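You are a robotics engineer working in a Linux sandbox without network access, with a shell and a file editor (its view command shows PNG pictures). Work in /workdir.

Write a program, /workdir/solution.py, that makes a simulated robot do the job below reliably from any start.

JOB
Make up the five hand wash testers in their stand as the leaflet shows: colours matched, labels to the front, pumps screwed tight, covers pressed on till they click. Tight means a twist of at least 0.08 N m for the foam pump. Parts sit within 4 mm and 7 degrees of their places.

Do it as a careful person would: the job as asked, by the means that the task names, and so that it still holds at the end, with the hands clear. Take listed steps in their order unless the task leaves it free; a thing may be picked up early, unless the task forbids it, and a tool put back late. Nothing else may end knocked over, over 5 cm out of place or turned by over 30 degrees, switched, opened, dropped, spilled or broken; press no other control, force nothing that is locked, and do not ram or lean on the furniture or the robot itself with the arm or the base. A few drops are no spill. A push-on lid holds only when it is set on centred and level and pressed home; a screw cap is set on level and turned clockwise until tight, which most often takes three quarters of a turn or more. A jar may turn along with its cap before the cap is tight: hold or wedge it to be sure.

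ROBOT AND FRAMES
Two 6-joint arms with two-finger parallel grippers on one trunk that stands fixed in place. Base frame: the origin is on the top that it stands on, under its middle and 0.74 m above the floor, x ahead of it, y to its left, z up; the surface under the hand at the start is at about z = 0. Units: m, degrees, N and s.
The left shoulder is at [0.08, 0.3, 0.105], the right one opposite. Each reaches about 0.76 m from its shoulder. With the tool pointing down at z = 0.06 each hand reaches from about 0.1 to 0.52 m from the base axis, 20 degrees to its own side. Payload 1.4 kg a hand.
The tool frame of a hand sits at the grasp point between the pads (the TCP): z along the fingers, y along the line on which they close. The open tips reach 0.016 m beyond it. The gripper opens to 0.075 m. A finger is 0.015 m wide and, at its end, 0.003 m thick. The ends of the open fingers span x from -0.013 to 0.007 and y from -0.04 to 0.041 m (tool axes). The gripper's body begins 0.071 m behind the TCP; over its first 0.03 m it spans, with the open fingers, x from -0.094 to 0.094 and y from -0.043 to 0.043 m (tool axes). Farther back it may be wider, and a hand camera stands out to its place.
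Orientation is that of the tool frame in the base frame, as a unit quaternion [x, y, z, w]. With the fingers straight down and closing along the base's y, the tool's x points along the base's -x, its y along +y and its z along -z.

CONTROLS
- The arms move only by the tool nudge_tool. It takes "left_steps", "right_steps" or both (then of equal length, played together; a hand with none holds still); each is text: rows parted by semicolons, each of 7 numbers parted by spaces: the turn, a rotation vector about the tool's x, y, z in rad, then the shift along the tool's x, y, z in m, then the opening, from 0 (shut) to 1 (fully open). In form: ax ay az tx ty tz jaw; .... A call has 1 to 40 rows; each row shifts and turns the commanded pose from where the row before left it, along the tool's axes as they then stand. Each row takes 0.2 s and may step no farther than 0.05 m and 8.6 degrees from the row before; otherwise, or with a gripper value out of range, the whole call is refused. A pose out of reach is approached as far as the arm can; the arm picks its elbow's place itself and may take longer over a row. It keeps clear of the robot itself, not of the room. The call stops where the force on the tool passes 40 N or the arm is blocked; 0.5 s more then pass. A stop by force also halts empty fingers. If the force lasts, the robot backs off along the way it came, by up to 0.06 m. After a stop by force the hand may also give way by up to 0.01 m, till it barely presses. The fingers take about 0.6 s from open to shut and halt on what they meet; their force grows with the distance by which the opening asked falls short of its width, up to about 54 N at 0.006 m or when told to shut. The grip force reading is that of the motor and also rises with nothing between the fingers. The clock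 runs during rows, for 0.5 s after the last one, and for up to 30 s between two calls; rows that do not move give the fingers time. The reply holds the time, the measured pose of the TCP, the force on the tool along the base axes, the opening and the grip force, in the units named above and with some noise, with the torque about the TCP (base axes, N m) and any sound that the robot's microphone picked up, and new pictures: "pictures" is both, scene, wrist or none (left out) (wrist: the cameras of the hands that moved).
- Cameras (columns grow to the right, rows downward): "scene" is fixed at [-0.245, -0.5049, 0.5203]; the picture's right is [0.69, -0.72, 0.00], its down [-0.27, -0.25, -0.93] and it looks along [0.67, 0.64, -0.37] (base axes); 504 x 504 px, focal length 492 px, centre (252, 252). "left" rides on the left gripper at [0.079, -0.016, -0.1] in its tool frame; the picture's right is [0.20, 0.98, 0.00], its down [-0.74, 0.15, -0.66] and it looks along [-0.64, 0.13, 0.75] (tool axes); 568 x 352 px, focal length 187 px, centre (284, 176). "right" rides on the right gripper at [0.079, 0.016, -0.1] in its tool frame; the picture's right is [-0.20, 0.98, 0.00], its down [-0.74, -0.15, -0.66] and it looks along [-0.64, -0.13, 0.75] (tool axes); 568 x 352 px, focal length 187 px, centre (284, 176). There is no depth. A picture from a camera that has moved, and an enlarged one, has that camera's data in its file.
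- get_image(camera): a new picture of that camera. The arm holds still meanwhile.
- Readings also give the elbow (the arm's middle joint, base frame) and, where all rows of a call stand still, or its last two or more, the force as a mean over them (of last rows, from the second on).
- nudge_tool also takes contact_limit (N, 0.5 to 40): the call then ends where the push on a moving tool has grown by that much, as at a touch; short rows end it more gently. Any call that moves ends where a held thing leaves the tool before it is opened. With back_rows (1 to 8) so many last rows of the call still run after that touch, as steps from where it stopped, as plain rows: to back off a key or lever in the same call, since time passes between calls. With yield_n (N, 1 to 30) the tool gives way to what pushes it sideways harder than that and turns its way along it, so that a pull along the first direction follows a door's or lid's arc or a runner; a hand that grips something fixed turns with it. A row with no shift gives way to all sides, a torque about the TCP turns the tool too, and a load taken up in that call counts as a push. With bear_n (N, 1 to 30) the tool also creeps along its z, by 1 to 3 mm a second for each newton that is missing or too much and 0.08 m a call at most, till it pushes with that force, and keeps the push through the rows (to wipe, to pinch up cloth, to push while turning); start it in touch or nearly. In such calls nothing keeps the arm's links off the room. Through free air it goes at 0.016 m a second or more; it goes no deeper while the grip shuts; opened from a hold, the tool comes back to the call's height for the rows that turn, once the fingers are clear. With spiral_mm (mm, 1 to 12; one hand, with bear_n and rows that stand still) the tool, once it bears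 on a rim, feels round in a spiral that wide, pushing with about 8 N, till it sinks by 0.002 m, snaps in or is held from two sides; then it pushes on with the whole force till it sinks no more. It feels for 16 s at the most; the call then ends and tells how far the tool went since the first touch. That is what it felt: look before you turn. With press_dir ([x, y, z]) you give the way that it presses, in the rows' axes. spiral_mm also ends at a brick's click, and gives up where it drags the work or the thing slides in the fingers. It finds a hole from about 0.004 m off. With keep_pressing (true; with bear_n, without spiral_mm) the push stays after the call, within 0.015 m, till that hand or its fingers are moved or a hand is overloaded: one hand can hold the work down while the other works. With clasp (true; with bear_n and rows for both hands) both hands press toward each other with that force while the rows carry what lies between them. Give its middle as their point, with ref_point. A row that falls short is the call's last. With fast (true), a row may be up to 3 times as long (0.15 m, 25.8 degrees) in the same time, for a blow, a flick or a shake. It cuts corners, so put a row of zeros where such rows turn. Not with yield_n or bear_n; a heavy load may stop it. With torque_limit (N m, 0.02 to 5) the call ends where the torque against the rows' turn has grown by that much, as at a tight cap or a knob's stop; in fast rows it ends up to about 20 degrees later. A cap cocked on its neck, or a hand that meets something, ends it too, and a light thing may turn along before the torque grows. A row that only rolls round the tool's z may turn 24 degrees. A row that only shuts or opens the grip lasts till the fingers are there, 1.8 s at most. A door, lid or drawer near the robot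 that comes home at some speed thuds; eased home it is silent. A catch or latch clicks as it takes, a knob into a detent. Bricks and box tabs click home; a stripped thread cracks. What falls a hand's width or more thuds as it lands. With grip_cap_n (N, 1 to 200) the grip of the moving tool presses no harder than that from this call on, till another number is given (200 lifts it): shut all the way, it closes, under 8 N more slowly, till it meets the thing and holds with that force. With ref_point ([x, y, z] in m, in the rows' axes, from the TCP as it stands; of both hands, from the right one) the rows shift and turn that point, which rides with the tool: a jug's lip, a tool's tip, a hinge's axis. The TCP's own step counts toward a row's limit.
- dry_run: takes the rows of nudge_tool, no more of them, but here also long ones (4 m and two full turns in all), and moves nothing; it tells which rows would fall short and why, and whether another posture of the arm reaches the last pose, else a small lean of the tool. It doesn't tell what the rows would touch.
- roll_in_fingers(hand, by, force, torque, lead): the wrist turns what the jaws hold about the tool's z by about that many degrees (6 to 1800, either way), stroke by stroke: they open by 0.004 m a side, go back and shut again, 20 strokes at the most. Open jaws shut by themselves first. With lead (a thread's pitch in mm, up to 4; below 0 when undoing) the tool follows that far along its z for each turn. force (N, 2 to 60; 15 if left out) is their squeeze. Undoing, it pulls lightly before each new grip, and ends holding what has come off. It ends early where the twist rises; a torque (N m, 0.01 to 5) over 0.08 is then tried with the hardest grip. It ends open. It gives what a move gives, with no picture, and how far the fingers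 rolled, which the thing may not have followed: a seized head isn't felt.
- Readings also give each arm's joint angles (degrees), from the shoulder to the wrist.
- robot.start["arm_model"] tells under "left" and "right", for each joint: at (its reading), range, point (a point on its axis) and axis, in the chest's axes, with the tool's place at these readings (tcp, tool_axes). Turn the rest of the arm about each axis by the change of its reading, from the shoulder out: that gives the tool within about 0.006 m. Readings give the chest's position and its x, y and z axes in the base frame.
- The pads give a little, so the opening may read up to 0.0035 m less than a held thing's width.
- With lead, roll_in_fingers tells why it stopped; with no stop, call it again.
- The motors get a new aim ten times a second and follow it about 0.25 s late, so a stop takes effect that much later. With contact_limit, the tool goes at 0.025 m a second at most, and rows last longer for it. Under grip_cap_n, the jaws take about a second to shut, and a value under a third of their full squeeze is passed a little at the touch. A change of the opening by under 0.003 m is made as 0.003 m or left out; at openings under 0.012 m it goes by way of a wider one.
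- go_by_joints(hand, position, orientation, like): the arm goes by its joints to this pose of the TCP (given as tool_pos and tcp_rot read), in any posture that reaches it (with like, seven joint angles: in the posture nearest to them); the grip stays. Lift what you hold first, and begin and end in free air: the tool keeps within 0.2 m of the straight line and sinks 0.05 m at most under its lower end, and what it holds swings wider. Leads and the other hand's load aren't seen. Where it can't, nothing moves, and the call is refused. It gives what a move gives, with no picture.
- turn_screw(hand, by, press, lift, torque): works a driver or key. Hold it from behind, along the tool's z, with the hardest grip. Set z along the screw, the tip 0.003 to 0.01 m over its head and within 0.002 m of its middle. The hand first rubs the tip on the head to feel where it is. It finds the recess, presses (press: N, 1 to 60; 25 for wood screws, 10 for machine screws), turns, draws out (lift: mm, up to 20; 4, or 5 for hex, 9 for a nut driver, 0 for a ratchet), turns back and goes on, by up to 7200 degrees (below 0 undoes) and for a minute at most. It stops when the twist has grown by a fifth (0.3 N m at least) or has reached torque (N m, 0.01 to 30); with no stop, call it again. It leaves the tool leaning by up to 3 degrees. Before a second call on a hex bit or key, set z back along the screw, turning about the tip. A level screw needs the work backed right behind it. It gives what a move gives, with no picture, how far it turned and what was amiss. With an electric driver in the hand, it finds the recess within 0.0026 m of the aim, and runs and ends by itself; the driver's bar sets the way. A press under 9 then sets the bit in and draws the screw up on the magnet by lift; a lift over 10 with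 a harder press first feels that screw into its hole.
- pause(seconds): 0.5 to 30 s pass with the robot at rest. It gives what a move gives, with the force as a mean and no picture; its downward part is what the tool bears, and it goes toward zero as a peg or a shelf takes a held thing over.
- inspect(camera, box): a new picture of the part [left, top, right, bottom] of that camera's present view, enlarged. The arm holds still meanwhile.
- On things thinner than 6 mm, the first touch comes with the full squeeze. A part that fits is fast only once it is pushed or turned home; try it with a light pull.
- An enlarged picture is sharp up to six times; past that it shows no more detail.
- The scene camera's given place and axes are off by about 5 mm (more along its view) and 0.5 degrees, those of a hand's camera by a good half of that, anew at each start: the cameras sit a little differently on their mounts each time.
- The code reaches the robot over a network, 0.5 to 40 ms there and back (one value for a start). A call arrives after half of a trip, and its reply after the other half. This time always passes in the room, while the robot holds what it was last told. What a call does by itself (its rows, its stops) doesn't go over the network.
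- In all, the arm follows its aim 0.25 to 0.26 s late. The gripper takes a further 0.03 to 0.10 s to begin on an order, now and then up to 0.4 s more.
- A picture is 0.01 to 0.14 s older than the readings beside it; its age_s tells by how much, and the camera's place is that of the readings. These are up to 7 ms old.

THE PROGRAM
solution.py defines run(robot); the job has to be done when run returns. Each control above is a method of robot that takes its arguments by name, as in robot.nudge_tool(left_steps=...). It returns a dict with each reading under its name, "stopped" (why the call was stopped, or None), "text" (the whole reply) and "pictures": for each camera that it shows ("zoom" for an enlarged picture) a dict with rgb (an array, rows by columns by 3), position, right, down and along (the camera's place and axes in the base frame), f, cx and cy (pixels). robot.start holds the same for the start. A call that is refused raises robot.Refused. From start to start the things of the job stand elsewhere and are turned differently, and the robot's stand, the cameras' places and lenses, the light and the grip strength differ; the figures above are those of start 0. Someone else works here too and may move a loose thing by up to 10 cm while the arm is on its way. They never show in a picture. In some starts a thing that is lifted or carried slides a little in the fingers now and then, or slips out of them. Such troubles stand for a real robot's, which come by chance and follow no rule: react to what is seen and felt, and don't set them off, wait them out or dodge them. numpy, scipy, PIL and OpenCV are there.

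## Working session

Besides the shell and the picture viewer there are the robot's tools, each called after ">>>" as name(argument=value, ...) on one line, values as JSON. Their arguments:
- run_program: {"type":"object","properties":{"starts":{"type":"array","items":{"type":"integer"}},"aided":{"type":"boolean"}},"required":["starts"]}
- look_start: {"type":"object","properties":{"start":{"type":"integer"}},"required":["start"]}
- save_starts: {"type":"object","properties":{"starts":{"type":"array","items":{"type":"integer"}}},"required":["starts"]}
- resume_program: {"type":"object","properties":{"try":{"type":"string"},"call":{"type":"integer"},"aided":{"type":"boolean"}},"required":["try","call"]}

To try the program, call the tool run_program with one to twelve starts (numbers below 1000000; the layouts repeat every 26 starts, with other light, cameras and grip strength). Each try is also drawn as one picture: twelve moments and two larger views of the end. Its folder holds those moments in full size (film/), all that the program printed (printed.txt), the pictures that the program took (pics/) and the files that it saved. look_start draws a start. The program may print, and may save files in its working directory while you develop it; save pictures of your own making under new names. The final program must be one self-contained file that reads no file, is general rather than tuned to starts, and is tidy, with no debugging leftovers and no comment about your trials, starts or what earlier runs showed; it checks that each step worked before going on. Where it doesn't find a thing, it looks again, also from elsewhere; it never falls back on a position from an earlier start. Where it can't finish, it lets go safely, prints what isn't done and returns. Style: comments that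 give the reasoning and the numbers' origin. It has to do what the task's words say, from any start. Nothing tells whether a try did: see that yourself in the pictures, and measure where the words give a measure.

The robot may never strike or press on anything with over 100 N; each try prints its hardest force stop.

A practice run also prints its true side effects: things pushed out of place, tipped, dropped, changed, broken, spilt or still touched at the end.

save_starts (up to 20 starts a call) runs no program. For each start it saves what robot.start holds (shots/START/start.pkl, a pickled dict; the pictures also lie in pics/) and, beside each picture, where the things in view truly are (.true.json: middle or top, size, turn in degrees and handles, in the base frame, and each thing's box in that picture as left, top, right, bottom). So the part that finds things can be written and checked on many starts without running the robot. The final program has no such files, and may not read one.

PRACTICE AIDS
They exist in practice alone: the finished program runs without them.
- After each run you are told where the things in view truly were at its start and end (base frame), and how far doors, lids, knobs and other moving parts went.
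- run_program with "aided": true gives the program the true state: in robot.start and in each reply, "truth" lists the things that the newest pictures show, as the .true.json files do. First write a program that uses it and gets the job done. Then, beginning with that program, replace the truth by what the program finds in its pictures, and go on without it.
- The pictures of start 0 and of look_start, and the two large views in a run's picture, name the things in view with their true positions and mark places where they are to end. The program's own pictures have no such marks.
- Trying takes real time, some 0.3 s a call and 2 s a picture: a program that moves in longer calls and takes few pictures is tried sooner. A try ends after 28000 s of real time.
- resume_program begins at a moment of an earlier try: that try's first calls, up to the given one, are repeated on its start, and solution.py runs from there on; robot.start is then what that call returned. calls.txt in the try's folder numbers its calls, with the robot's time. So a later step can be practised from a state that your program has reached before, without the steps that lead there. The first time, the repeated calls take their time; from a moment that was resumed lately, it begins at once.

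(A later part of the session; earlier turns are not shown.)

```bash
cd /workdir && cat src/70_search.py src/80_plan.py
```

```text
# ---------------------------------------------------------------- finding things

CELL = 6 * MM
GRID = np.stack(np.meshgrid(np.arange(0.02, 0.74, CELL), np.arange(-0.5, 0.62, CELL), [0.0]), -1)
TOP = GRID.reshape(-1, 3)    # spots all over the work top
COMPASS = ring(0, 1000, n=3)[:, :2]


def paint_of(thing):
    return thing.colour or "wood"


def look_up(image, pixels):
    """The image's values at the pixels; not a number outside it."""
    x, y = np.round(pixels).astype(int).T
    inside = (x >= 0) & (y >= 0) & (x < image.shape[1]) & (y < image.shape[0])
    return np.where(inside, image[y * inside, x * inside], np.nan).T


def unexplained(picture, look, known):
    """Where the picture shows a paint that none of the known things accounts for."""
    share = picture.share(look).copy()
    for thing in known:
        if paint_of(thing) == look:
            for solid in thing.shape.solids:
                pixels, depth = picture.project(place(thing.frame, solid.coarse))
                if depth.min() > 0.015:
                    hull = cv2.convexHull(np.round(pixels).astype(np.int32))
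                    cv2.fillConvexPoly(share, hull, 0)
                    cv2.polylines(share, [hull], True, 0, 3)
    return share


def outline_score(picture, share, shape, frames, tolerance):
    """For each frame: along how much of the painted outline there is paint just inside and none outside."""
    corners = np.vstack([solid.coarse for solid in shape.painted])
    corners = corners[ConvexHull(corners).vertices]
    pixels, depth = picture.project(corners @ frames[:, :3, :3].transpose(0, 2, 1) + frames[:, None, :3, 3])
    ends = np.take_along_axis(pixels, (pixels @ COMPASS.T).argmax(1)[..., None], 1)
    sides = np.roll(ends, -1, 1) - ends
    length = np.linalg.norm(sides, axis=2) + 1e-6
    out = sides[..., ::-1] * (1, -1) / length[..., None]
    out *= np.maximum(tolerance * picture.f / np.maximum(depth.mean(1), 0.03), 2)[:, None, None]
    score = 0
    for part in (1 / 6, 1 / 2, 5 / 6):
        middle = np.clip(ends + part * sides, -1e4, 1e4)
        score = score + np.nan_to_num(look_up(share, middle - out) * (1 - look_up(share, middle + out))) / 3
    return (score * length).sum(1) / length.sum(1) * (depth.min(1) > 0.015)


def likeliest(thing, frames, pictures, known, count=3):
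    """A few of the frames, unlike each other, at which the thing's outline best fits the unexplained paint."""
    shares = [unexplained(picture, paint_of(thing), known) for picture in pictures]
    score = sum(outline_score(p, share, thing.shape, frames, 5 * MM) ** 2 for p, share in zip(pictures, shares))
    best = []
    while len(best) < count and score.max(initial=0) > 0.1:
        best.append(frames[score.argmax()])
        cosines = (frames[:, :3, :3] * best[-1][:3, :3]).sum(1)
        alike = ((np.abs(cosines[:, 0]) > 0.85) | (thing.shape in (PUMP, COVER))) & (cosines[:, 2] > 0.85)
        score[alike & (np.linalg.norm(frames[:, :3, 3] - best[-1][:3, 3], axis=1) < 0.02)] = 0
    return best


def guesses(thing, postures, pictures, known, spots):
    """The likeliest places for a thing, over one of the spots and in one of the postures (frames over the origin)."""
    hearts = (postures @ np.r_[thing.shape.painted[0].centre, 1])[:, :3]
    votes = np.zeros(len(spots))
    for picture in pictures:
        pixels, depth = picture.project(spots + hearts[0, 2] * UP)
        # Closing the gaps keeps labels and holes from outvoting the paint round them.
        share = cv2.blur(unexplained(picture, paint_of(thing), known), (3, 3))
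        filled = cv2.morphologyEx(share, cv2.MORPH_CLOSE, np.ones((15, 15)))
        votes += np.nan_to_num(look_up(filled, np.clip(pixels, -1e4, 1e4))) * (depth > 0.015)
    cells = np.argsort(-votes)[:min(1500, 16000 // len(postures))]
    cells = spots[cells[votes[cells] > 0.5]]
    centred = np.tile(shifted(postures, -hearts * (1, 1, 0)), (len(cells), 1, 1, 1))
    return likeliest(thing, shifted(centred, cells[:, None]).reshape(-1, 4, 4), pictures, known)


def tumbled(part, step_deg):
    """Postures of a part at every slant and heading, in even steps, with the middle of its paint at the origin."""
    spins = [0] if part.kind.round else range(0, 180, step_deg)
    return np.array([standing(0, 0, 0, heading) @ pose(R=rot((0, slant * DEG, 0))) @ standing(0, 0, 0, spin * DEG)
                     for slant in range(0, 181, step_deg) for spin in spins
                     for heading in np.linspace(0, 2 * math.pi, 1 + round(360 / step_deg * math.sin(slant * DEG)), False)]
                    ) @ pose(-part.shape.painted[0].centre)


def guesses_askew(part, pictures, known, spots):
    """The likeliest places for a part that has fallen onto or against something: first roughly, then finely."""
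    space = np.concatenate([spots + UP * z for z in np.arange(15, 120, 10) * MM])
    around = np.array(list(itertools.product((-6, 0, 6), repeat=3))) * MM
    hearts = [place(T, part.shape.painted[0].centre) for T in guesses(part, tumbled(part, 60), pictures, known, space)]
    fine = tumbled(part, 18 if part.kind.round else 26)
    return [frame for heart in hearts for frame in guesses(part, fine, pictures, known, heart + around)]


def slid(state):
    """The places in the hand (tool frame) that a part can reach by sliding along the pads and swinging between them."""
    slides = [pose(PAD + (x * MM, 0, z * MM), rot((0, swing * DEG, 0)))
              for x in range(-28, 29, 4) for z in range(-12, 41, 4) for swing in range(-64, 65, 8)]
    return np.array(slides) @ pose(-PAD) @ state


def along_tube(frame, pictures):
    """A lying pump's frame, turned about its collar until its tube runs along a thin line in the pictures.

    Its head may be propped up by the nozzle or by something under it, so all flatter slants are tried.
    """
    rest, collar = PUMPS.rests[1], place(frame, PUMPS.grip)
    swings, slants = (grid.ravel() * DEG for grid in np.meshgrid(np.arange(-24, 25, 2), np.arange(0, -17, -2)))
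    axes = turns(UP, math.atan2(frame[1, 2], frame[0, 2]) + swings) @ turns((0, 1, 0), slants) @ rest[:3, :3]
    collar[2] = place(rest, PUMPS.grip)[2]
    tube = collar + axes[:, None, :, 2] * (np.arange(3, 40, 4) * MM - PUMPS.grip[2])[:, None]
    score = 0.05 * (slants - np.abs(swings))
    for picture in pictures:
        pixels, depth = picture.project(tube)
        run = pixels[:, :1] - pixels[:, -1:]
        aside = run[..., ::-1] * (1, -1) / (np.linalg.norm(run, axis=2, keepdims=True) + 1e-6)
        aside = aside * np.maximum(4.5 * MM * picture.f / np.maximum(depth, 0.03), 2.5)[..., None]
        left, middle, right = (np.log(picture.sample(pixels + k * aside).mean(2) + 6) for k in (-1, 0, 1))
        lighter = np.clip(middle - np.maximum(left, right), 0, 0.2)
        score = score + (lighter * picture.shows(pixels, depth)).mean(1)
    return pose(collar, axes[score.argmax()]) @ pose(-PUMPS.grip)


def pocket_row(picture):
    """The likeliest place for the stand: five dark holes in a row, each with wood all round it."""
    light = np.log(picture.rgb.mean(2) + 6)

    def around(image, radius):
        """The image's mean on a circle about each spot, level with the stand's top."""
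        pixels, depth = picture.project(TOP + ring(STAND_TOP / MM, radius, n=3)[:, None])
        return look_up(image, np.clip(pixels, -1e4, 1e4)).mean(0) * (depth.min(0) > 0.015)

    # A circle of 31 mm runs between a pocket's corners (29 mm) and the stand's sides (35 mm).
    holes = around(picture.share("wood"), 31) * np.clip(around(light, 31) - around(light, 8), 0, 0.6)
    holes = np.nan_to_num(holes).reshape(GRID.shape[:2])
    # Widened peaks still line up when the camera is some degrees off.
    holes = holes + cv2.dilate(holes, np.ones((3, 3)))
    best = (-1, None)
    for yaw in np.arange(0, 180, 3) * DEG:
        cells = np.outer(list(POCKET_X.values()), (math.sin(yaw), math.cos(yaw))) / CELL
        score = sum(np.roll(holes, cell, (0, 1)) for cell in np.round(cells).astype(int))
        best = max(best, (score.max(), standing(*TOP[score.argmax()], yaw)), key=FIRST)
    return best[1]


def coarse_correction(belief, picture, things):
    """A first guess for a camera that may be degrees off: the best of many draws from the belief."""
    n = len(belief.P)
    values, vectors = np.linalg.eigh(belief.P)
    draws = np.random.default_rng(0).normal(size=(4000, n)) * np.sqrt(np.maximum(values, 0)) @ vectors.T
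    lens, score = picture.follow_camera(n), 0
    for thing in things:
        twists = draws @ (thing.motion(n) - lens).T
        frames = np.tile(thing.frame, (len(draws), 1, 1))
        frames[:, :3] += np.cross(twists[:, 3:, None], thing.frame[None, :3], axis=1)
        frames[:, :3, 3] += twists[:, :3]
        score = score + outline_score(picture, picture.share(paint_of(thing)), thing.shape, frames, 8 * MM) * thing.shape.radius
    return draws[np.argmax(score)]


def wall_seam(pictures, nearest):
    """The y of the dark seam at the foot of the left wall, from `nearest` outward; close by if none shows."""
    across, along = np.arange(nearest, 0.62, MM), np.arange(0.12, 0.6, 4 * MM)
    spots, score = np.stack(np.broadcast_arrays(along, across[:, None], 0.0), -1), 0
    for picture in pictures:
        pixels, depth = picture.project(np.array([spots + (0, aside * MM, 0) for aside in (-9, 0, 9)]))
        before, on, beyond = (np.log(picture.sample(each).mean(2) + 6) for each in pixels)
        score = score + (np.clip(np.minimum(before, beyond) - on, 0, 0.2) * picture.shows(pixels, depth).all(0)).mean(1)
    # Shade and grain alone score about 0.03, a seam 0.2 and more.
    return across[score.argmax()] if score.max() > 0.08 else nearest + 0.05
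# ---------------------------------------------------------------- planning

FAR = 0.03    # clearances over this make no difference
HOVER, APPROACH = 9 * MM, 60 * MM
SCREW_OPENING = 44 * MM
PUSHES = (12, 20, 27, 33, 38)    # N on a cover, step by step; the last stays under the robot's 40 N stop
SLIDE = 25 * MM    # room kept under a load, which may slide down in the fingers
STOPOVER = 4.0    # what a new grip is worth; a finger that passes a thing by 4 mm costs about 1.3
Carry = namedtuple("Carry", "cost arm grasp width")
# The robot's own parts, with the room that it keeps round them by its dry runs: 12 and 33 mm.
POLE = Thing(Shape([turned(None, (0, 67), (90, 67)), turned(None, (90, 52), (600, 52))]), np.eye(4))
ARM_BASE = Shape([block(None, (-45, 40), (-105, 105), (0, 22)), turned(None, (0, 85), (170, 85))])
# Left hand's x, y, z, heading and tilt for looking on while the other hand works; mirrored for the right.
PERCHES = list(itertools.product((0.18, 0.28, 0.38), (0.03, 0.17, 0.3), (0.27, 0.36), range(-150, 151, 30), (-30, 0, 30, 60)))


def own_side(arm, x, y, z, heading, tilt):
    return tool_pose((x, arm.sign * y, z), arm.sign * heading * DEG, tilt * DEG)


def in_the_way(eyes, points, balls):
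    """For each eye, with its set of balls: the share of the points that are behind one of them."""
    sights, centres = points - eyes[:, None], balls[..., :3] - eyes[:, None]
    lengths = np.linalg.norm(sights, axis=2)[..., None]
    along = sights @ centres.transpose(0, 2, 1) / lengths
    aside = (centres ** 2).sum(2)[:, None] - along ** 2
    return ((along > 0.025) & (along < lengths) & (aside < balls[:, None, :, 3] ** 2)).any(2).mean(1)


def clearances(balls, things):
    """For each set of balls (sets, balls, 4): how near it comes to the top and to each thing."""
    least = np.full((len(balls), 1 + len(things)), FAR)
    least[:, 0] = np.minimum((balls[..., 2] - balls[..., 3]).min(1), FAR)
    x, y, z, radius = np.ascontiguousarray(balls.reshape(-1, 4).T)
    for column, thing in zip(least.T[1:], things):
        corners, near = place(thing.frame, thing.shape.corners), np.arange(len(x))
        for values, low, high in zip((z, y, x), corners.min(0)[::-1] - FAR, corners.max(0)[::-1] + FAR):
            near = near[np.abs(values[near] - (low + high) / 2) - radius[near] < (high - low) / 2]
        if len(near):
            local = place(inverse(thing.frame), np.c_[x[near], y[near], z[near]])
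            np.minimum.at(column, near // balls.shape[1], thing.shape.distance(local) - radius[near])
    return least


def crowding(clearance, wanted):
    return ((np.maximum(wanted - clearance, 0) / wanted) ** 2).sum(-1)


class Planner:
    """Chooses arms, grasps and ways that are in reach and keep clear of things."""

    def __init__(self, world):
        self.world = world
        self.fixed = self.own = [POLE] + [Thing(ARM_BASE, pose(arm.chain.points[0] * (1, 1, 0))) for arm in world.arms]

    def fence_in(self, pictures):
        """Finds the left wall, and presumes the back wall, the leaflet and other goods just beyond the things of the job.

        Those are not searched for, so the hand keeps out of these spaces as far as the job lets it.
        """
        def box(x, y, height):
            return Thing(Shape([block(None, x, y, (0, height))]), np.eye(4))

        world = self.world
        spots = np.array([thing.frame[:3, 3] for thing in world.known()]) / MM
        # The seam lies some 5 mm before the wall's face.
        wall = wall_seam(pictures, spots[:, 1].max() * MM) / MM + 5
        self.fixed = self.own + [box((-300, 900), (wall, wall + 200), 900)]
        world.surroundings = [box((max(spots[:, 0].max() + 100, 640), 900), (-700, 700), 900), box((150, 700), (-700, -470), 450)]
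        if world.rack.found:
            corners = place(world.rack.frame, RACK.corners) / MM
            (near, right, _), foot = corners.min(0), corners[:, 0].max() + 15
            left = min([wall] + [y - 35 for x, y, _ in spots if x > foot and y > 200])
            foot = max([foot] + [x + 20 for x, y, _ in spots if right < y < left])
            board = box((0, 200), (-700, left), 450)
            board.state = pose((foot * MM, 0, 0), rot((0, 25 * DEG, 0)))
            tray, tiles = (box((near - 100, 700), (-700, right - apart), height) for apart, height in ((50, 16), (68, 64)))
            world.surroundings += [board, tray, tiles]
            # Some of those goods are painted like the parts.
            world.spots = TOP[tiles.shape.distance(TOP + UP * 0.03) > 0]

    def obstacles(self, but=None):
        return self.world.known(but) + self.fixed

    def rise(self, part, frame):
        """How far a part at this frame has to go straight up to be free of what it sits in."""
        heights = np.arange(0, 0.12, 2 * MM)
        core = np.vstack([np.zeros(4), part.shape.outposts[::6] - (0, 0, 0, 2 * MM)])
        inside = clearances(carried(shifted(np.tile(frame, (len(heights), 1, 1)), heights[:, None] * UP), core),
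                            self.world.known(part))[:, 1:].min(1) < 0
        return heights[inside].max(initial=0) + HOVER

    def rate(self, arm, tools, opening, part, rise=0.0):
        """The cost of working on a part at each tool pose, with the way in and the way up; infinite if it can't be done."""
        shape, tools = tools.shape[:-2], tools.reshape(-1, 4, 4)
        cost, opening = np.full(len(tools), np.inf), np.broadcast_to(opening, shape).ravel()
        # The pads close about level, and from above.
        chosen = np.flatnonzero((np.abs(tools[:, 2, 1]) < (0.7 if part.askew else 0.3)) & (tools[:, 2, 2] < -0.25))
        tools = tools[chosen]
        q = arm.solve(np.array([tools, backed(tools, APPROACH / 3), shifted(tools, UP * rise), backed(tools, APPROACH)]))
        room = arm.chain.room(q).min(0, initial=np.inf)
        # At the start of the way in, the hand may lean a little to spare its wrist.
        reached = arm.chain.room(np.array([*q[:3], q[3] - np.eye(6)[3] * 9 * DEG])).min(0, initial=np.inf) > 2.5 * DEG
        if reached.any():
            chosen, tools, tilt = chosen[reached], tools[reached], np.arccos(-tools[reached, 2, 2].clip(-1, 1))
            balls = np.concatenate([arm.balls(each[reached], opening[chosen]) for each in q], 1)
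            hard, soft = clearances(balls, self.obstacles(part)), clearances(balls, self.world.surroundings)[:, 1:]
            # Far over on the other side, the other arm is hard to keep out of the way.
            crossing = np.maximum(-arm.sign * tools[:, 1, 3] - 0.05, 0)
            cost[chosen] = (np.where(hard.min(1) > 0.5 * MM, 3 * crowding(hard, 12 * MM), np.inf)
                            + crowding(soft, 12 * MM) + 2 * crowding(soft + 12 * MM, 12 * MM)
                            + crowding(room[reached, None], 12 * DEG) + (tilt / (45 * DEG)) ** 2 + (crossing / 0.1) ** 2)
            for tried in (T for each, T in part.shunned if each is arm):
                unlike = ((tools - tried)[:, :3] / (0.7, 0.7, 0.7, 0.03)) ** 2
                cost[chosen] += 1.5 * np.exp(-unlike.sum((1, 2)))
        return cost.reshape(shape)

    def rate_grasps(self, arm, part, frames, grasps, widths):
        """Costs by frame, spin and grasp, of holding the part at each of the frames."""
        spun = frames[:, None] @ part.kind.spins
        opening = np.minimum(widths + SPARE_OPENING, FULL_OPENING)
        return self.rate(arm, spun[:, :, None] @ grasps, opening, part, self.rise(part, frames[0]))

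    def on_free_spots(self, part, postures):
        """Frames at which a part in one of these postures can be put down well clear of other things."""
        things = self.obstacles(part) + self.world.surroundings
        spots = TOP[::7][(TOP[::7, 0] > 0.14) & (TOP[::7, 0] < 0.44) & (np.abs(TOP[::7, 1]) < 0.36)]
        balls = np.c_[spots + UP * 0.02, np.full(len(spots), part.shape.radius + 0.02)][:, None]
        crowd = crowding(clearances(balls, things)[:, 1:], FAR) + np.linalg.norm(spots - (0.28, 0, 0), axis=1)
        chosen = []
        for _ in range(7):
            chosen.append(spots[crowd.argmin()])
            crowd[np.linalg.norm(spots - chosen[-1], axis=1) < 0.09] = np.inf
        frames = np.concatenate([shifted(postures, spot) for spot in chosen])
        room = clearances(carried(frames, part.shape.outposts), things)[:, 1:].min(1)
        return frames[room > min(12 * MM, np.median(room) - 1 * MM)]

    def stopovers(self, part):
        """Where a part can be put down for a new grip: standing, if it can stand, or with the same side up as it has fallen."""
        proper, *lying = part.kind.rests
        postures = [] if part.kind is PUMPS else [yaws(proper, 360 if part.kind.round else 30)]
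        if part.kind is PUMPS or not part.upright:
            lying += [rest @ TURN_ABOUT for rest in lying]
            postures.append(yaws(max(lying, key=lambda rest: rest[2, :3] @ part.frame[2, :3]), 30))
        if part.kind is COVERS and lean_of(part.frame) > 135 * DEG:
            postures.append([END_OVER])
        return self.on_free_spots(part, np.concatenate(postures))

    def costs(self, part, frames):
        """By frame, arm, spin and grasp: the cost of holding the part there."""
        kind = part.kind
        return np.stack([self.rate_grasps(arm, part, frames, kind.grasps, kind.widths) for arm in self.world.arms], 1)

    def detours(self, part, at_goal):
        """Stopovers, the cost of each grasp at each of them, and the cost of getting on from there."""
        frames = self.stopovers(part)
        there = self.costs(part, frames).min(2)
        onward = at_goal
        for _ in range(3):
            to_go = STOPOVER + (there + part.kind.costs + onward).min((1, 2))
            onward = np.minimum(at_goal, (there + to_go[:, None, None]).min(0))
        return frames, to_go, onward

    def carry(self, part):
        """The best way to take hold of a part so as to bring it to its goal, by stopovers if need be."""
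        taking = self.costs(part, part.frame[None])[0] + part.kind.costs
        onward = self.costs(part, part.goal[None])[0].min(1)
        if (taking + onward[:, None]).min() > STOPOVER:
            onward = self.detours(part, onward)[2]
        cost = taking + onward[:, None]
        a, s, g = np.unravel_index(cost.argmin(), cost.shape)
        return Carry(cost.min(), self.world.arms[a], part.kind.spins[s] @ part.kind.grasps[g], part.kind.widths[g])

    def destination(self, arm, onward=True):
        """Where to take the held part as it really lies in the hand: whether to its goal, and the frame there.

        The place that it came from is the last resort, and the first if it is not to go onward.
        """
        part, grasp = arm.held, inverse(arm.held.state)[None]

        def rate(frames):
            return self.rate_grasps(arm, part, frames, grasp, arm.width)[..., 0]

        ends, cost = part.goal[None], rate(part.goal[None]) + (0 if onward else np.inf)
        if cost.min() > STOPOVER:
            frames, to_go, _ = self.detours(part, self.costs(part, part.goal[None])[0].min(1))
            ends = np.concatenate([ends, [part.origin], frames])
            cost = np.concatenate([cost, rate(ends[1:2]) + 50 * onward, rate(frames) + np.minimum(to_go, 100)[:, None]])
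        if np.isinf(cost.min()):
            # It has swung too far in the fingers to be set down flat, so it is lowered as it hangs.
            hanging = pose(R=part.frame[:3, :3]) @ pose(-part.shape.middle)
            frames = self.on_free_spots(part, yaws(shifted(hanging, -UP * place(hanging, part.shape.corners)[:, 2].min()), 30))
            ends, cost = np.concatenate([ends, frames]), np.concatenate([cost, rate(frames)])
        if np.isinf(cost.min()):
            raise Trouble(f"the {part.name} can't be put down as it lies in the hand")
        end, s = np.unravel_index(cost.argmin(), cost.shape)
        return end == 0, ends[end] @ part.kind.spins[s]

    def sweep(self, pump):
        """The arm, and the hand's poses in the pump's frame, for the best long clockwise stroke."""
        kind, best = pump.kind, (np.inf, None, None)
        grasps = kind.spins[:, None] @ kind.grasps
        for arm in self.world.arms:
            worst = cost = self.rate(arm, pump.goal @ grasps, SCREW_OPENING, pump)
            for steps in range(1, 12):
                worst = np.maximum(worst, np.roll(cost, -steps, 0))
                s, g = np.unravel_index(worst.argmin(), worst.shape)
                stroke = grasps[(s + np.arange(steps, -1, -1)) % len(grasps), g]
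                best = min(best, (worst.min() + 25 / steps, arm, stroke), key=FIRST)
        if best[1] is None:
            raise Trouble(f"no hand can turn the {pump.name}")
        return best[1:]

    def push(self, cover):
        """The arm, and the hand's pose in the cover's frame, that has the shut fingers on the middle of its top.

        Pressed off its middle, a cover tips and does not click; a tilted hand touches with a known corner.
        """
        tips = np.array([tool_pose(COVER_TOP, 0, tilt * DEG) @ pose(-TIP_CORNERS[int(tilt > 0)]) for tilt in (-30, -20, -10, 10, 20, 30)])
        tips = (cover.kind.spins[:, None] @ tips).reshape(-1, 4, 4)
        cost = np.array([self.rate(arm, cover.goal @ tips, 0.0, cover) for arm in self.world.arms])
        if np.isinf(cost.min()):
            raise Trouble(f"no hand can press the {cover.name}")
        # The wrist is soft: its aim lies up to 30 degrees beyond it, and that too has to be within its range.
        for a, k in np.argwhere(np.isfinite(cost)):
            arm = self.world.arms[a]
            q = arm.solve(cover.goal @ tips[k])
            aim = q + PUSHES[-1] * arm.per_newton(q, place(cover.goal, COVER_TOP))
            cost[a, k] += 3 * crowding(arm.chain.room(aim[None]), 8 * DEG)
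        a, k = np.unravel_index(cost.argmin(), cost.shape)
        return self.world.arms[a], tips[k]

    def hemmed_in(self, arm):
        return clearances(arm.balls(arm.q[None], arm.width), self.world.known(arm.held)).min() < 15 * MM

    def ways(self, arm, goal):
        """Lists of readings that lead to the goal readings: straight, or over two raised corners."""
        ends, corners = arm.forward(np.array([arm.q, goal])), [arm.q, goal]
        yield [goal]
        for height in (0.13, 0.17, 0.21, 0.25, 0.3):
            for k, T in enumerate(ends):
                raised = arm.eased(shifted(T, UP * (height - T[2, 3])))
                if height > T[2, 3] and raised is not None:
                    corners[k] = raised
            yield corners + [goal]
            # Half way, the hand may be drawn in to pass inside what stands far out, or go higher still.
            T = arm.forward(sum(corners) / 2)
            for step in ((arm.chain.points[0] - T[:3, 3]) * (0.25, 0.25, 0), UP * 0.06):
                between = arm.eased(shifted(T, step))
                if between is not None:
                    yield [corners[0], between, corners[1], goal]

    def route(self, arm, goal, also=()):
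        """The way that keeps hand and load clearest of everything, and of these too; None if all ways touch something."""
        things, shunned = self.obstacles(arm.held) + list(also), self.world.surroundings + self.world.known(arm.held)

        def judged(way):
            q = arm.rows(np.vstack([arm.q, *way]), 0.4)
            balls = below = arm.balls(q, max(arm.width, arm.opening))
            lean = 0
            if arm.held:
                frames = arm.forward(q) @ arm.held.state
                balls, below = (np.concatenate([balls, carried(shifted(frames, -UP * by), arm.held.shape.outposts)], 1)
                                for by in (0, SLIDE))
                lean = np.arccos(np.clip(frames[:, 2, 2], -1, 1)).max() * (arm.held.kind is BOTTLES)
            hard, soft = clearances(balls, things), clearances(below, shunned)
            # No way can be clearer than its own ends.
            depth = max((np.minimum(np.minimum(hard[0], hard[-1]), 0) - hard).max(), 0)
            cost = 3 * crowding(hard, 0.025).sum() + crowding(soft, 0.025).sum() / 2 + 0.1 * len(q) + (lean / (20 * DEG)) ** 2
            return cost + 1e4 * depth / FAR, depth, way

        best = min(map(judged, self.ways(arm, goal)), key=FIRST)
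        if best[1] > 1 * MM:
            # Where all of those touch something, the best one's corners are shaken at random to free it.
            chance, (low, high) = np.random.default_rng(0), (arm.chain.low + 3 * DEG, arm.chain.high - 3 * DEG)
            way = best[2] if len(best[2]) > 1 else list(np.linspace(arm.q, goal, 4)[1:])
            for _ in range(400):
                way, k = list(way), chance.integers(len(way) - 1)
                way[k] = np.clip(way[k] + chance.normal(size=6) * chance.choice((4, 12)) * DEG * (1, 1, 1, 2, 2, 3), low, high)
                best = min(best, judged(way), key=FIRST)
                way = best[2] if len(best[2]) > 1 else way
        return best[2] if best[1] < 3 * MM else None

    def perches(self, arm, path, part, frame):
        """The best few readings for the other arm while this one goes along a path. They are clear of it and,
        if it works on a part at some frame, have a view of that which runs across that of this hand's camera."""
        other, rows = arm.partner, arm.rows(np.vstack([arm.q, path]), 1.0)
        q = other.solve(np.array([own_side(other, *perch) for perch in PERCHES]))
        q = np.vstack([other.q, q[other.chain.room(q) > 8 * DEG]])
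        balls, swept = other.balls(q, other.width), arm.balls(rows, FULL_OPENING)
        effort = np.abs(q - other.q).max(1)
        cost = 0.4 * (effort > 0) + 0.2 * effort + 10 * crowding(clearances(balls, self.obstacles() + self.world.surroundings), FAR)
        if part:
            points, lenses = place(frame, part.shape.corners[::7]), other.forward(q) @ other.lens.state
            eyes, spot = lenses[:, :3, 3], points.mean(0)
            x, y, z = spin(lenses[:, :3, :3].transpose(0, 2, 1), spot - eyes).T
            far, sight = np.linalg.norm(spot - eyes, axis=1), unit(spot - place(arm.forward(rows[-1]), arm.lens.state[:3, 3]))
            blocked = in_the_way(eyes, points, np.concatenate([balls, np.tile(swept[-1], (len(q), 1, 1))], 1))
            others = [thing for thing in self.world.known(part) if thing is not part.base] + self.world.surroundings
            for k in np.flatnonzero(cost < 3):
                blocked[k] = max(blocked[k], hidden(eyes[k], points, others).mean())
            view = 4 * blocked + 2 * ((spot - eyes) @ sight / far) ** 2 + (far / 0.6) ** 2
            cost += np.where((np.abs(x) < 1.25 * z) & (np.abs(y) < 0.75 * z), view, 7)
        swept = swept.reshape(-1, 4)
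        for k, each in enumerate(balls):
            room = (cdist(each[:, :3], swept[:, :3]) - each[:, 3:] - swept[:, 3]).min()
            cost[k] += 8 * crowding(np.array([room]), 0.07) if room > 0.025 else np.inf
        return [q[k] for k in np.argsort(cost)[:4] if np.isfinite(cost[k])]
```

```bash
cd /workdir && cat src/90_handle.py src/95_job.py
```

```text
# ---------------------------------------------------------------- taking and putting

class Handler(Surveyor):
    """Carries parts about, and looks before and after each step."""

    def __init__(self, robot):
        super().__init__(robot)
        self.attempt = None

    def approach(self, arm, part, frame, start, work):
        """Brings the hand to the pose `start`, from where it will work at other poses on a part at this frame."""
        self.attempt = part, (arm, work[-1])
        first = arm.eased(start, 2 * DEG)
        if first is None:
            raise Trouble(f"the {arm.side} arm can't get to the {part.name}")
        self.travel(arm, [first, *arm.solve(np.array(work))], part, frame)

    def shun_attempt(self):
        """Has the planner try something else than what has just gone wrong."""
        if self.attempt:
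            part, how = self.attempt
            part.shunned.append(how)
        self.attempt = None

    def take(self, part, carry):
        arm, part.origin = carry.arm, part.frame
        arm.opening, planned = min(carry.width + SPARE_OPENING, FULL_OPENING), part.frame @ carry.grasp
        self.approach(arm, part, part.frame, backed(planned, APPROACH), [planned])
        for distance in (APPROACH / 3, 0):
            self.look(arm, part)
            change = gap(planned, part.frame @ carry.grasp)
            if not part.found or size(change[:3]) > 6 * MM or size(change[3:]) > 8 * DEG:
                self.attempt = None
                raise Trouble(f"the {part.name} is not as it was")
            arm.line(backed(part.frame @ carry.grasp, distance), 0.5)
        self.look(arm)
        arm.settle(part.frame @ carry.grasp, 1.5 * MM, PAD)
        rise, opening = self.planner.rise(part, part.frame), arm.opening
        arm.jaws(0, part.kind.squeeze)
        if arm.empty or abs(arm.width - carry.width) > 4 * MM:
            arm.jaws(opening)
            self.world.lose(part)
            raise Trouble(f"the fingers did not close on the {part.name}")
        self.belief.attach(part, arm)
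        arm.held, arm.sounds, part.found = part, "", True
        self.belief.doubt(part, (0.7, 1.5, 0.3), (1, 1, 3), arm.frame @ pose(PAD))
        arm.retreat(UP * (rise + HOVER), 0.4)
        self.examine(arm, part)

    def hold_at(self, arm, frame, height):
        """The hand's pose that has the held part at a height over the frame."""
        return shifted(frame @ inverse(arm.held.state), UP * height)

    def deliver(self, arm, tries=4):
        """Takes the held part to its seat, or to a stopover on the way there; failing that, back."""
        part = arm.held
        for left in range(tries, -1, -1):
            home, frame = self.planner.destination(arm, onward=left > 0)
            spin, rise, in_hand = inverse(part.goal) @ frame, self.planner.rise(part, frame), part.state
            above = [self.hold_at(arm, frame, rise + more) for more in np.linspace(SLIDE, 0, 3) + HOVER]
            start = next((T for T in above if arm.chain.room(arm.solve(T)) > 2 * DEG), above[-1])
            self.approach(arm, part, frame, start, [self.hold_at(arm, frame, 0)])
            self.look(arm)
            seen = self.examine(arm, part) > 0.2
            if left and (self.has_slid(part, in_hand) or (home and not seen)):
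                continue
            if not home:
                return self.put_down(arm, frame, rise)
            if all(self.pass_gate(arm, spin, *gate) for gate in part.kind.gates):
                part.fast = "snap" in arm.sounds
                self.let_go(arm, part.base)
                return self.measure(arm, part, min(part.state[2, 3] - part.seat[2, 3], part.kind.gates[-1, 0]))
            self.shun_attempt()
            arm.retreat(UP * (rise + HOVER - gap(part.goal, part.frame)[2]), 0.3)
            self.examine(arm, part)

    def has_slid(self, part, before):
        """Whether the part has moved so far in the hand that the plan for it no longer holds."""
        change = gap(pose(PAD), part.state @ inverse(before) @ pose(PAD))
        return size(change[:3]) > 4 * MM or size(change[3:]) > 5 * DEG

    def put_down(self, arm, frame, rise):
        part = arm.held
        arm.settle(self.hold_at(arm, frame, rise), 2.5 * MM)
        arm.line(self.hold_at(arm, frame, 0), 0.3, free=False)
        self.let_go(arm, None)
        part.askew &= np.allclose(frame[:, 3], part.origin[:, 3])
        self.world.lay(part, frame, 2, 4)
        self.look(arm, part)

    def pass_gate(self, arm, spin, height, tolerance, caught):
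        """Lines the held part up at a height over its seat. False if it is caught higher up."""
        part, in_hand = arm.held, arm.held.state
        for attempt in range(6):
            arm.line(self.hold_at(arm, part.goal @ spin, height), 0.25, free=height == part.kind.gates[0, 0])
            seen = self.examine(arm, part) > 0.2
            miss = gap(part.goal @ spin, part.frame)
            if miss[2] > caught or self.has_slid(part, in_hand) or not (seen or height < part.kind.gates[0, 0]):
                return False
            # The joints move in jerks of a millimetre or so: what is nearly good will do after some tries.
            if size(miss[:2]) + 0.02 * size(miss[3:]) < tolerance + attempt * 0.25 * MM:
                return True
        return size(miss[:2]) < tolerance + 2 * MM

    def let_go(self, arm, parent):
        part, arm.held = arm.held, None
        self.belief.attach(part, parent)
        arm.jaws(min(arm.width + SPARE_OPENING, FULL_OPENING))
        arm.back_off(APPROACH)

    def measure(self, arm, part, guess):
        """How high a part stands over its seat."""
        if not self.seen_on_base(arm, part, guess, 0.25):
            raise Trouble(f"the {part.name} is not in its place")
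        return gap(part.goal, part.frame)[2]
# ---------------------------------------------------------------- the job

MOVES = 14    # how often a part is picked up before it is left for the next round
TIGHT = 0.14    # N m: the 0.08 asked for, with a margin for the joints' friction


class Job(Handler):

    def screw(self, pump):
        """Turns the pump clockwise until it is down on the neck and has withstood two strokes in a row.

        The pads slip at 0.01 to 0.02 N m for each newton of squeeze, so 18 N tightens and spares the thread.
        """
        arm, sweep = self.planner.sweep(pump)
        height, squeeze, withstood = gap(pump.goal, pump.frame)[2], 12 + 6 * pump.fastenings, 0

        def poses():
            return shifted(pump.goal @ sweep, UP * np.clip(height, 0, THREAD))

        arm.opening = SCREW_OPENING
        self.approach(arm, pump, pump.goal, backed(poses()[0], APPROACH), poses())
        self.look(arm)
        arm.line(poses()[0], 0.5)
        self.look(arm)
        for _ in range(4 + 80 // len(sweep)):
            # The pads centre a cocked pump one way only: after a quarter turn the next grip centres it the other way.
            steps = 7 if height > 1.5 * THREAD else len(sweep)
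            withstood = withstood + 1 if self.stroke(arm, poses()[:steps], squeeze) else 0
            height = self.measure(arm, pump, height)
            if withstood == 2:
                pump.fast = height < THREAD / 2
                if pump.fast:
                    break
                # It binds while still high, so it is cocked: a stroke backward lets it drop level.
                self.stroke(arm, poses()[::-1], squeeze + 6)
                withstood = 0
        arm.back_off(APPROACH)

    def stroke(self, arm, poses, squeeze):
        """Goes open to the first pose and shut through the rest. True if the twist stopped that."""
        path = arm.solve(poses)
        here = np.abs(path - arm.q).sum(1).argmin()
        if here:
            arm.follow(path[here - 1::-1])
        arm.settle(poses[0], 2 * MM, PAD)
        arm.jaws(0, squeeze)
        try:
            arm.follow(path[1:], free=False, torque_limit=TIGHT)
        except Stopped:
            pass
        withstood = "torque" in (arm.reply["stopped"] or "")
        arm.jaws(SCREW_OPENING)
        return withstood

    def press(self, cover):
        """Presses on the cover's top, harder step by step, until it is heard to click."""
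        arm, tips = self.planner.push(cover)
        corner = place(inverse(tips), COVER_TOP)

        def over(height):
            return shifted(cover.goal @ tips, UP * height)

        arm.opening, arm.sounds = 0.0, ""
        self.approach(arm, cover, cover.goal, backed(over(0), APPROACH / 2), [over(0)])
        self.look(arm)
        arm.line(over(6 * MM), 0.4)
        self.examine(arm, cover)
        arm.settle(over(6 * MM), 1 * MM, corner)
        # Once the fingers rest on the top, friction keeps them in place while the joints' springs are wound up.
        arm.line(over(-2 * MM), 0.2, free=False)
        touch, per_newton = arm.aim, arm.per_newton(arm.q, place(arm.frame, corner))
        try:
            for force in PUSHES:
                aim = touch + force * per_newton
                if "snap" not in arm.sounds and arm.chain.room(aim) > -3 * DEG:
                    arm.send(np.vstack([np.linspace(arm.aim, aim, 6)[1:], aim]))
        finally:
            cover.fast = "snap" in arm.sounds
        arm.send(np.linspace(arm.aim, touch, 6)[1:])
        arm.back_off(APPROACH / 2)
        self.measure(arm, cover, 0)

    def advance(self, parts):
        """Does the next step for one of the parts: fastens one that is on its base, or moves the easiest."""
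        for part in parts:
            if part.placed:
                part.fastenings += 1
                (self.screw if part.kind is PUMPS else self.press)(part)
                if not part.fast:
                    raise Trouble(f"the {part.name} is not fast yet")
                return
        carries = {part: self.planner.carry(part) for part in parts}
        # A lying part goes first: it takes a steeply tilted hand, which needs the next places empty.
        part = min(parts, key=lambda each: carries[each].cost + each.moves + 40 * each.upright)
        if np.isinf(carries[part].cost):
            # Its place may have been misjudged, so it is searched for anew, but not for ever.
            part.moves += 4
            self.world.lose(part)
            raise Trouble(f"no hand can bring the {part.name} to its place")
        part.moves += 1
        self.take(part, carries[part])
        self.deliver(carries[part].arm)

    def recover(self, arm):
        """Gets a hand empty and into free air after a step has gone wrong."""
        if arm.held:
            # When a thing leaves them, the fingers halt; shutting them tells whether it is still there.
            part, arm.held = arm.held, None
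            arm.jaws(0)
            if arm.empty:
                self.world.lose(part)
            else:
                arm.held = part
                arm.retreat(UP * (self.planner.rise(part, part.frame) + HOVER), 0.4)
                self.examine(arm, part)
                self.deliver(arm, tries=0)
        if not arm.empty and not arm.opening:
            arm.jaws(min(arm.width + SPARE_OPENING, FULL_OPENING))
        if self.planner.hemmed_in(arm):
            arm.back_off(APPROACH)

    def done(self, part):
        return part.placed and (part.fast or part.kind is BOTTLES)

    def work_through(self, parts):
        """Works until these parts are done or given up."""
        while True:
            self.attempt = None
            self.look_round()
            waiting = [part for part in parts if part.found and not self.done(part)
                       and (part.fastenings < 5 if part.placed else part.moves < MOVES)
                       and (part.kind is BOTTLES or self.done(part.base))]
            if not waiting:
                return
            self.advance(waiting)

    def work(self):
        """Bottles, then pumps, then covers, as the leaflet has it. After any trouble it goes on from what it sees."""
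        world, rounds = self.world, 0
        for _ in range(80):
            try:
                for arm in self.arms:
                    self.recover(arm)
                for parts in (world.bottles, world.pumps, world.covers):
                    self.work_through(parts)
                rounds += 1
                if rounds == 3 or all(map(self.done, world.parts)):
                    return
                # What was hidden or hemmed in before may be within reach now that the top is clearer.
                for part in world.parts:
                    part.sought, part.moves = False, min(part.moves, MOVES // 2)
            except Exception as trouble:    # also a refused call, or a fit that fails in its arithmetic
                print(trouble)
                self.shun_attempt()

    def finish(self):
        """Lets go, takes the hands away and tells what is not done."""
        # The arm that has reached farther over goes first.
        for arm in sorted(self.arms, key=lambda each: each.sign * each.frame[1, 3]):
            try:
                if arm.held:
                    self.let_go(arm, None)
                self.park(arm)
            except Exception as trouble:
                print(trouble)
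        undone = [part.name for part in self.world.parts if not self.done(part)]
        print("Not done: " + ", ".join(undone) if undone else "All five testers are made up.")


def run(robot):
    job = Job(robot)
    try:
        job.first_survey()
        job.work()
    except Exception as trouble:    # whatever it is, the hands still have to let go and get clear
        print(trouble)
    job.finish()
```

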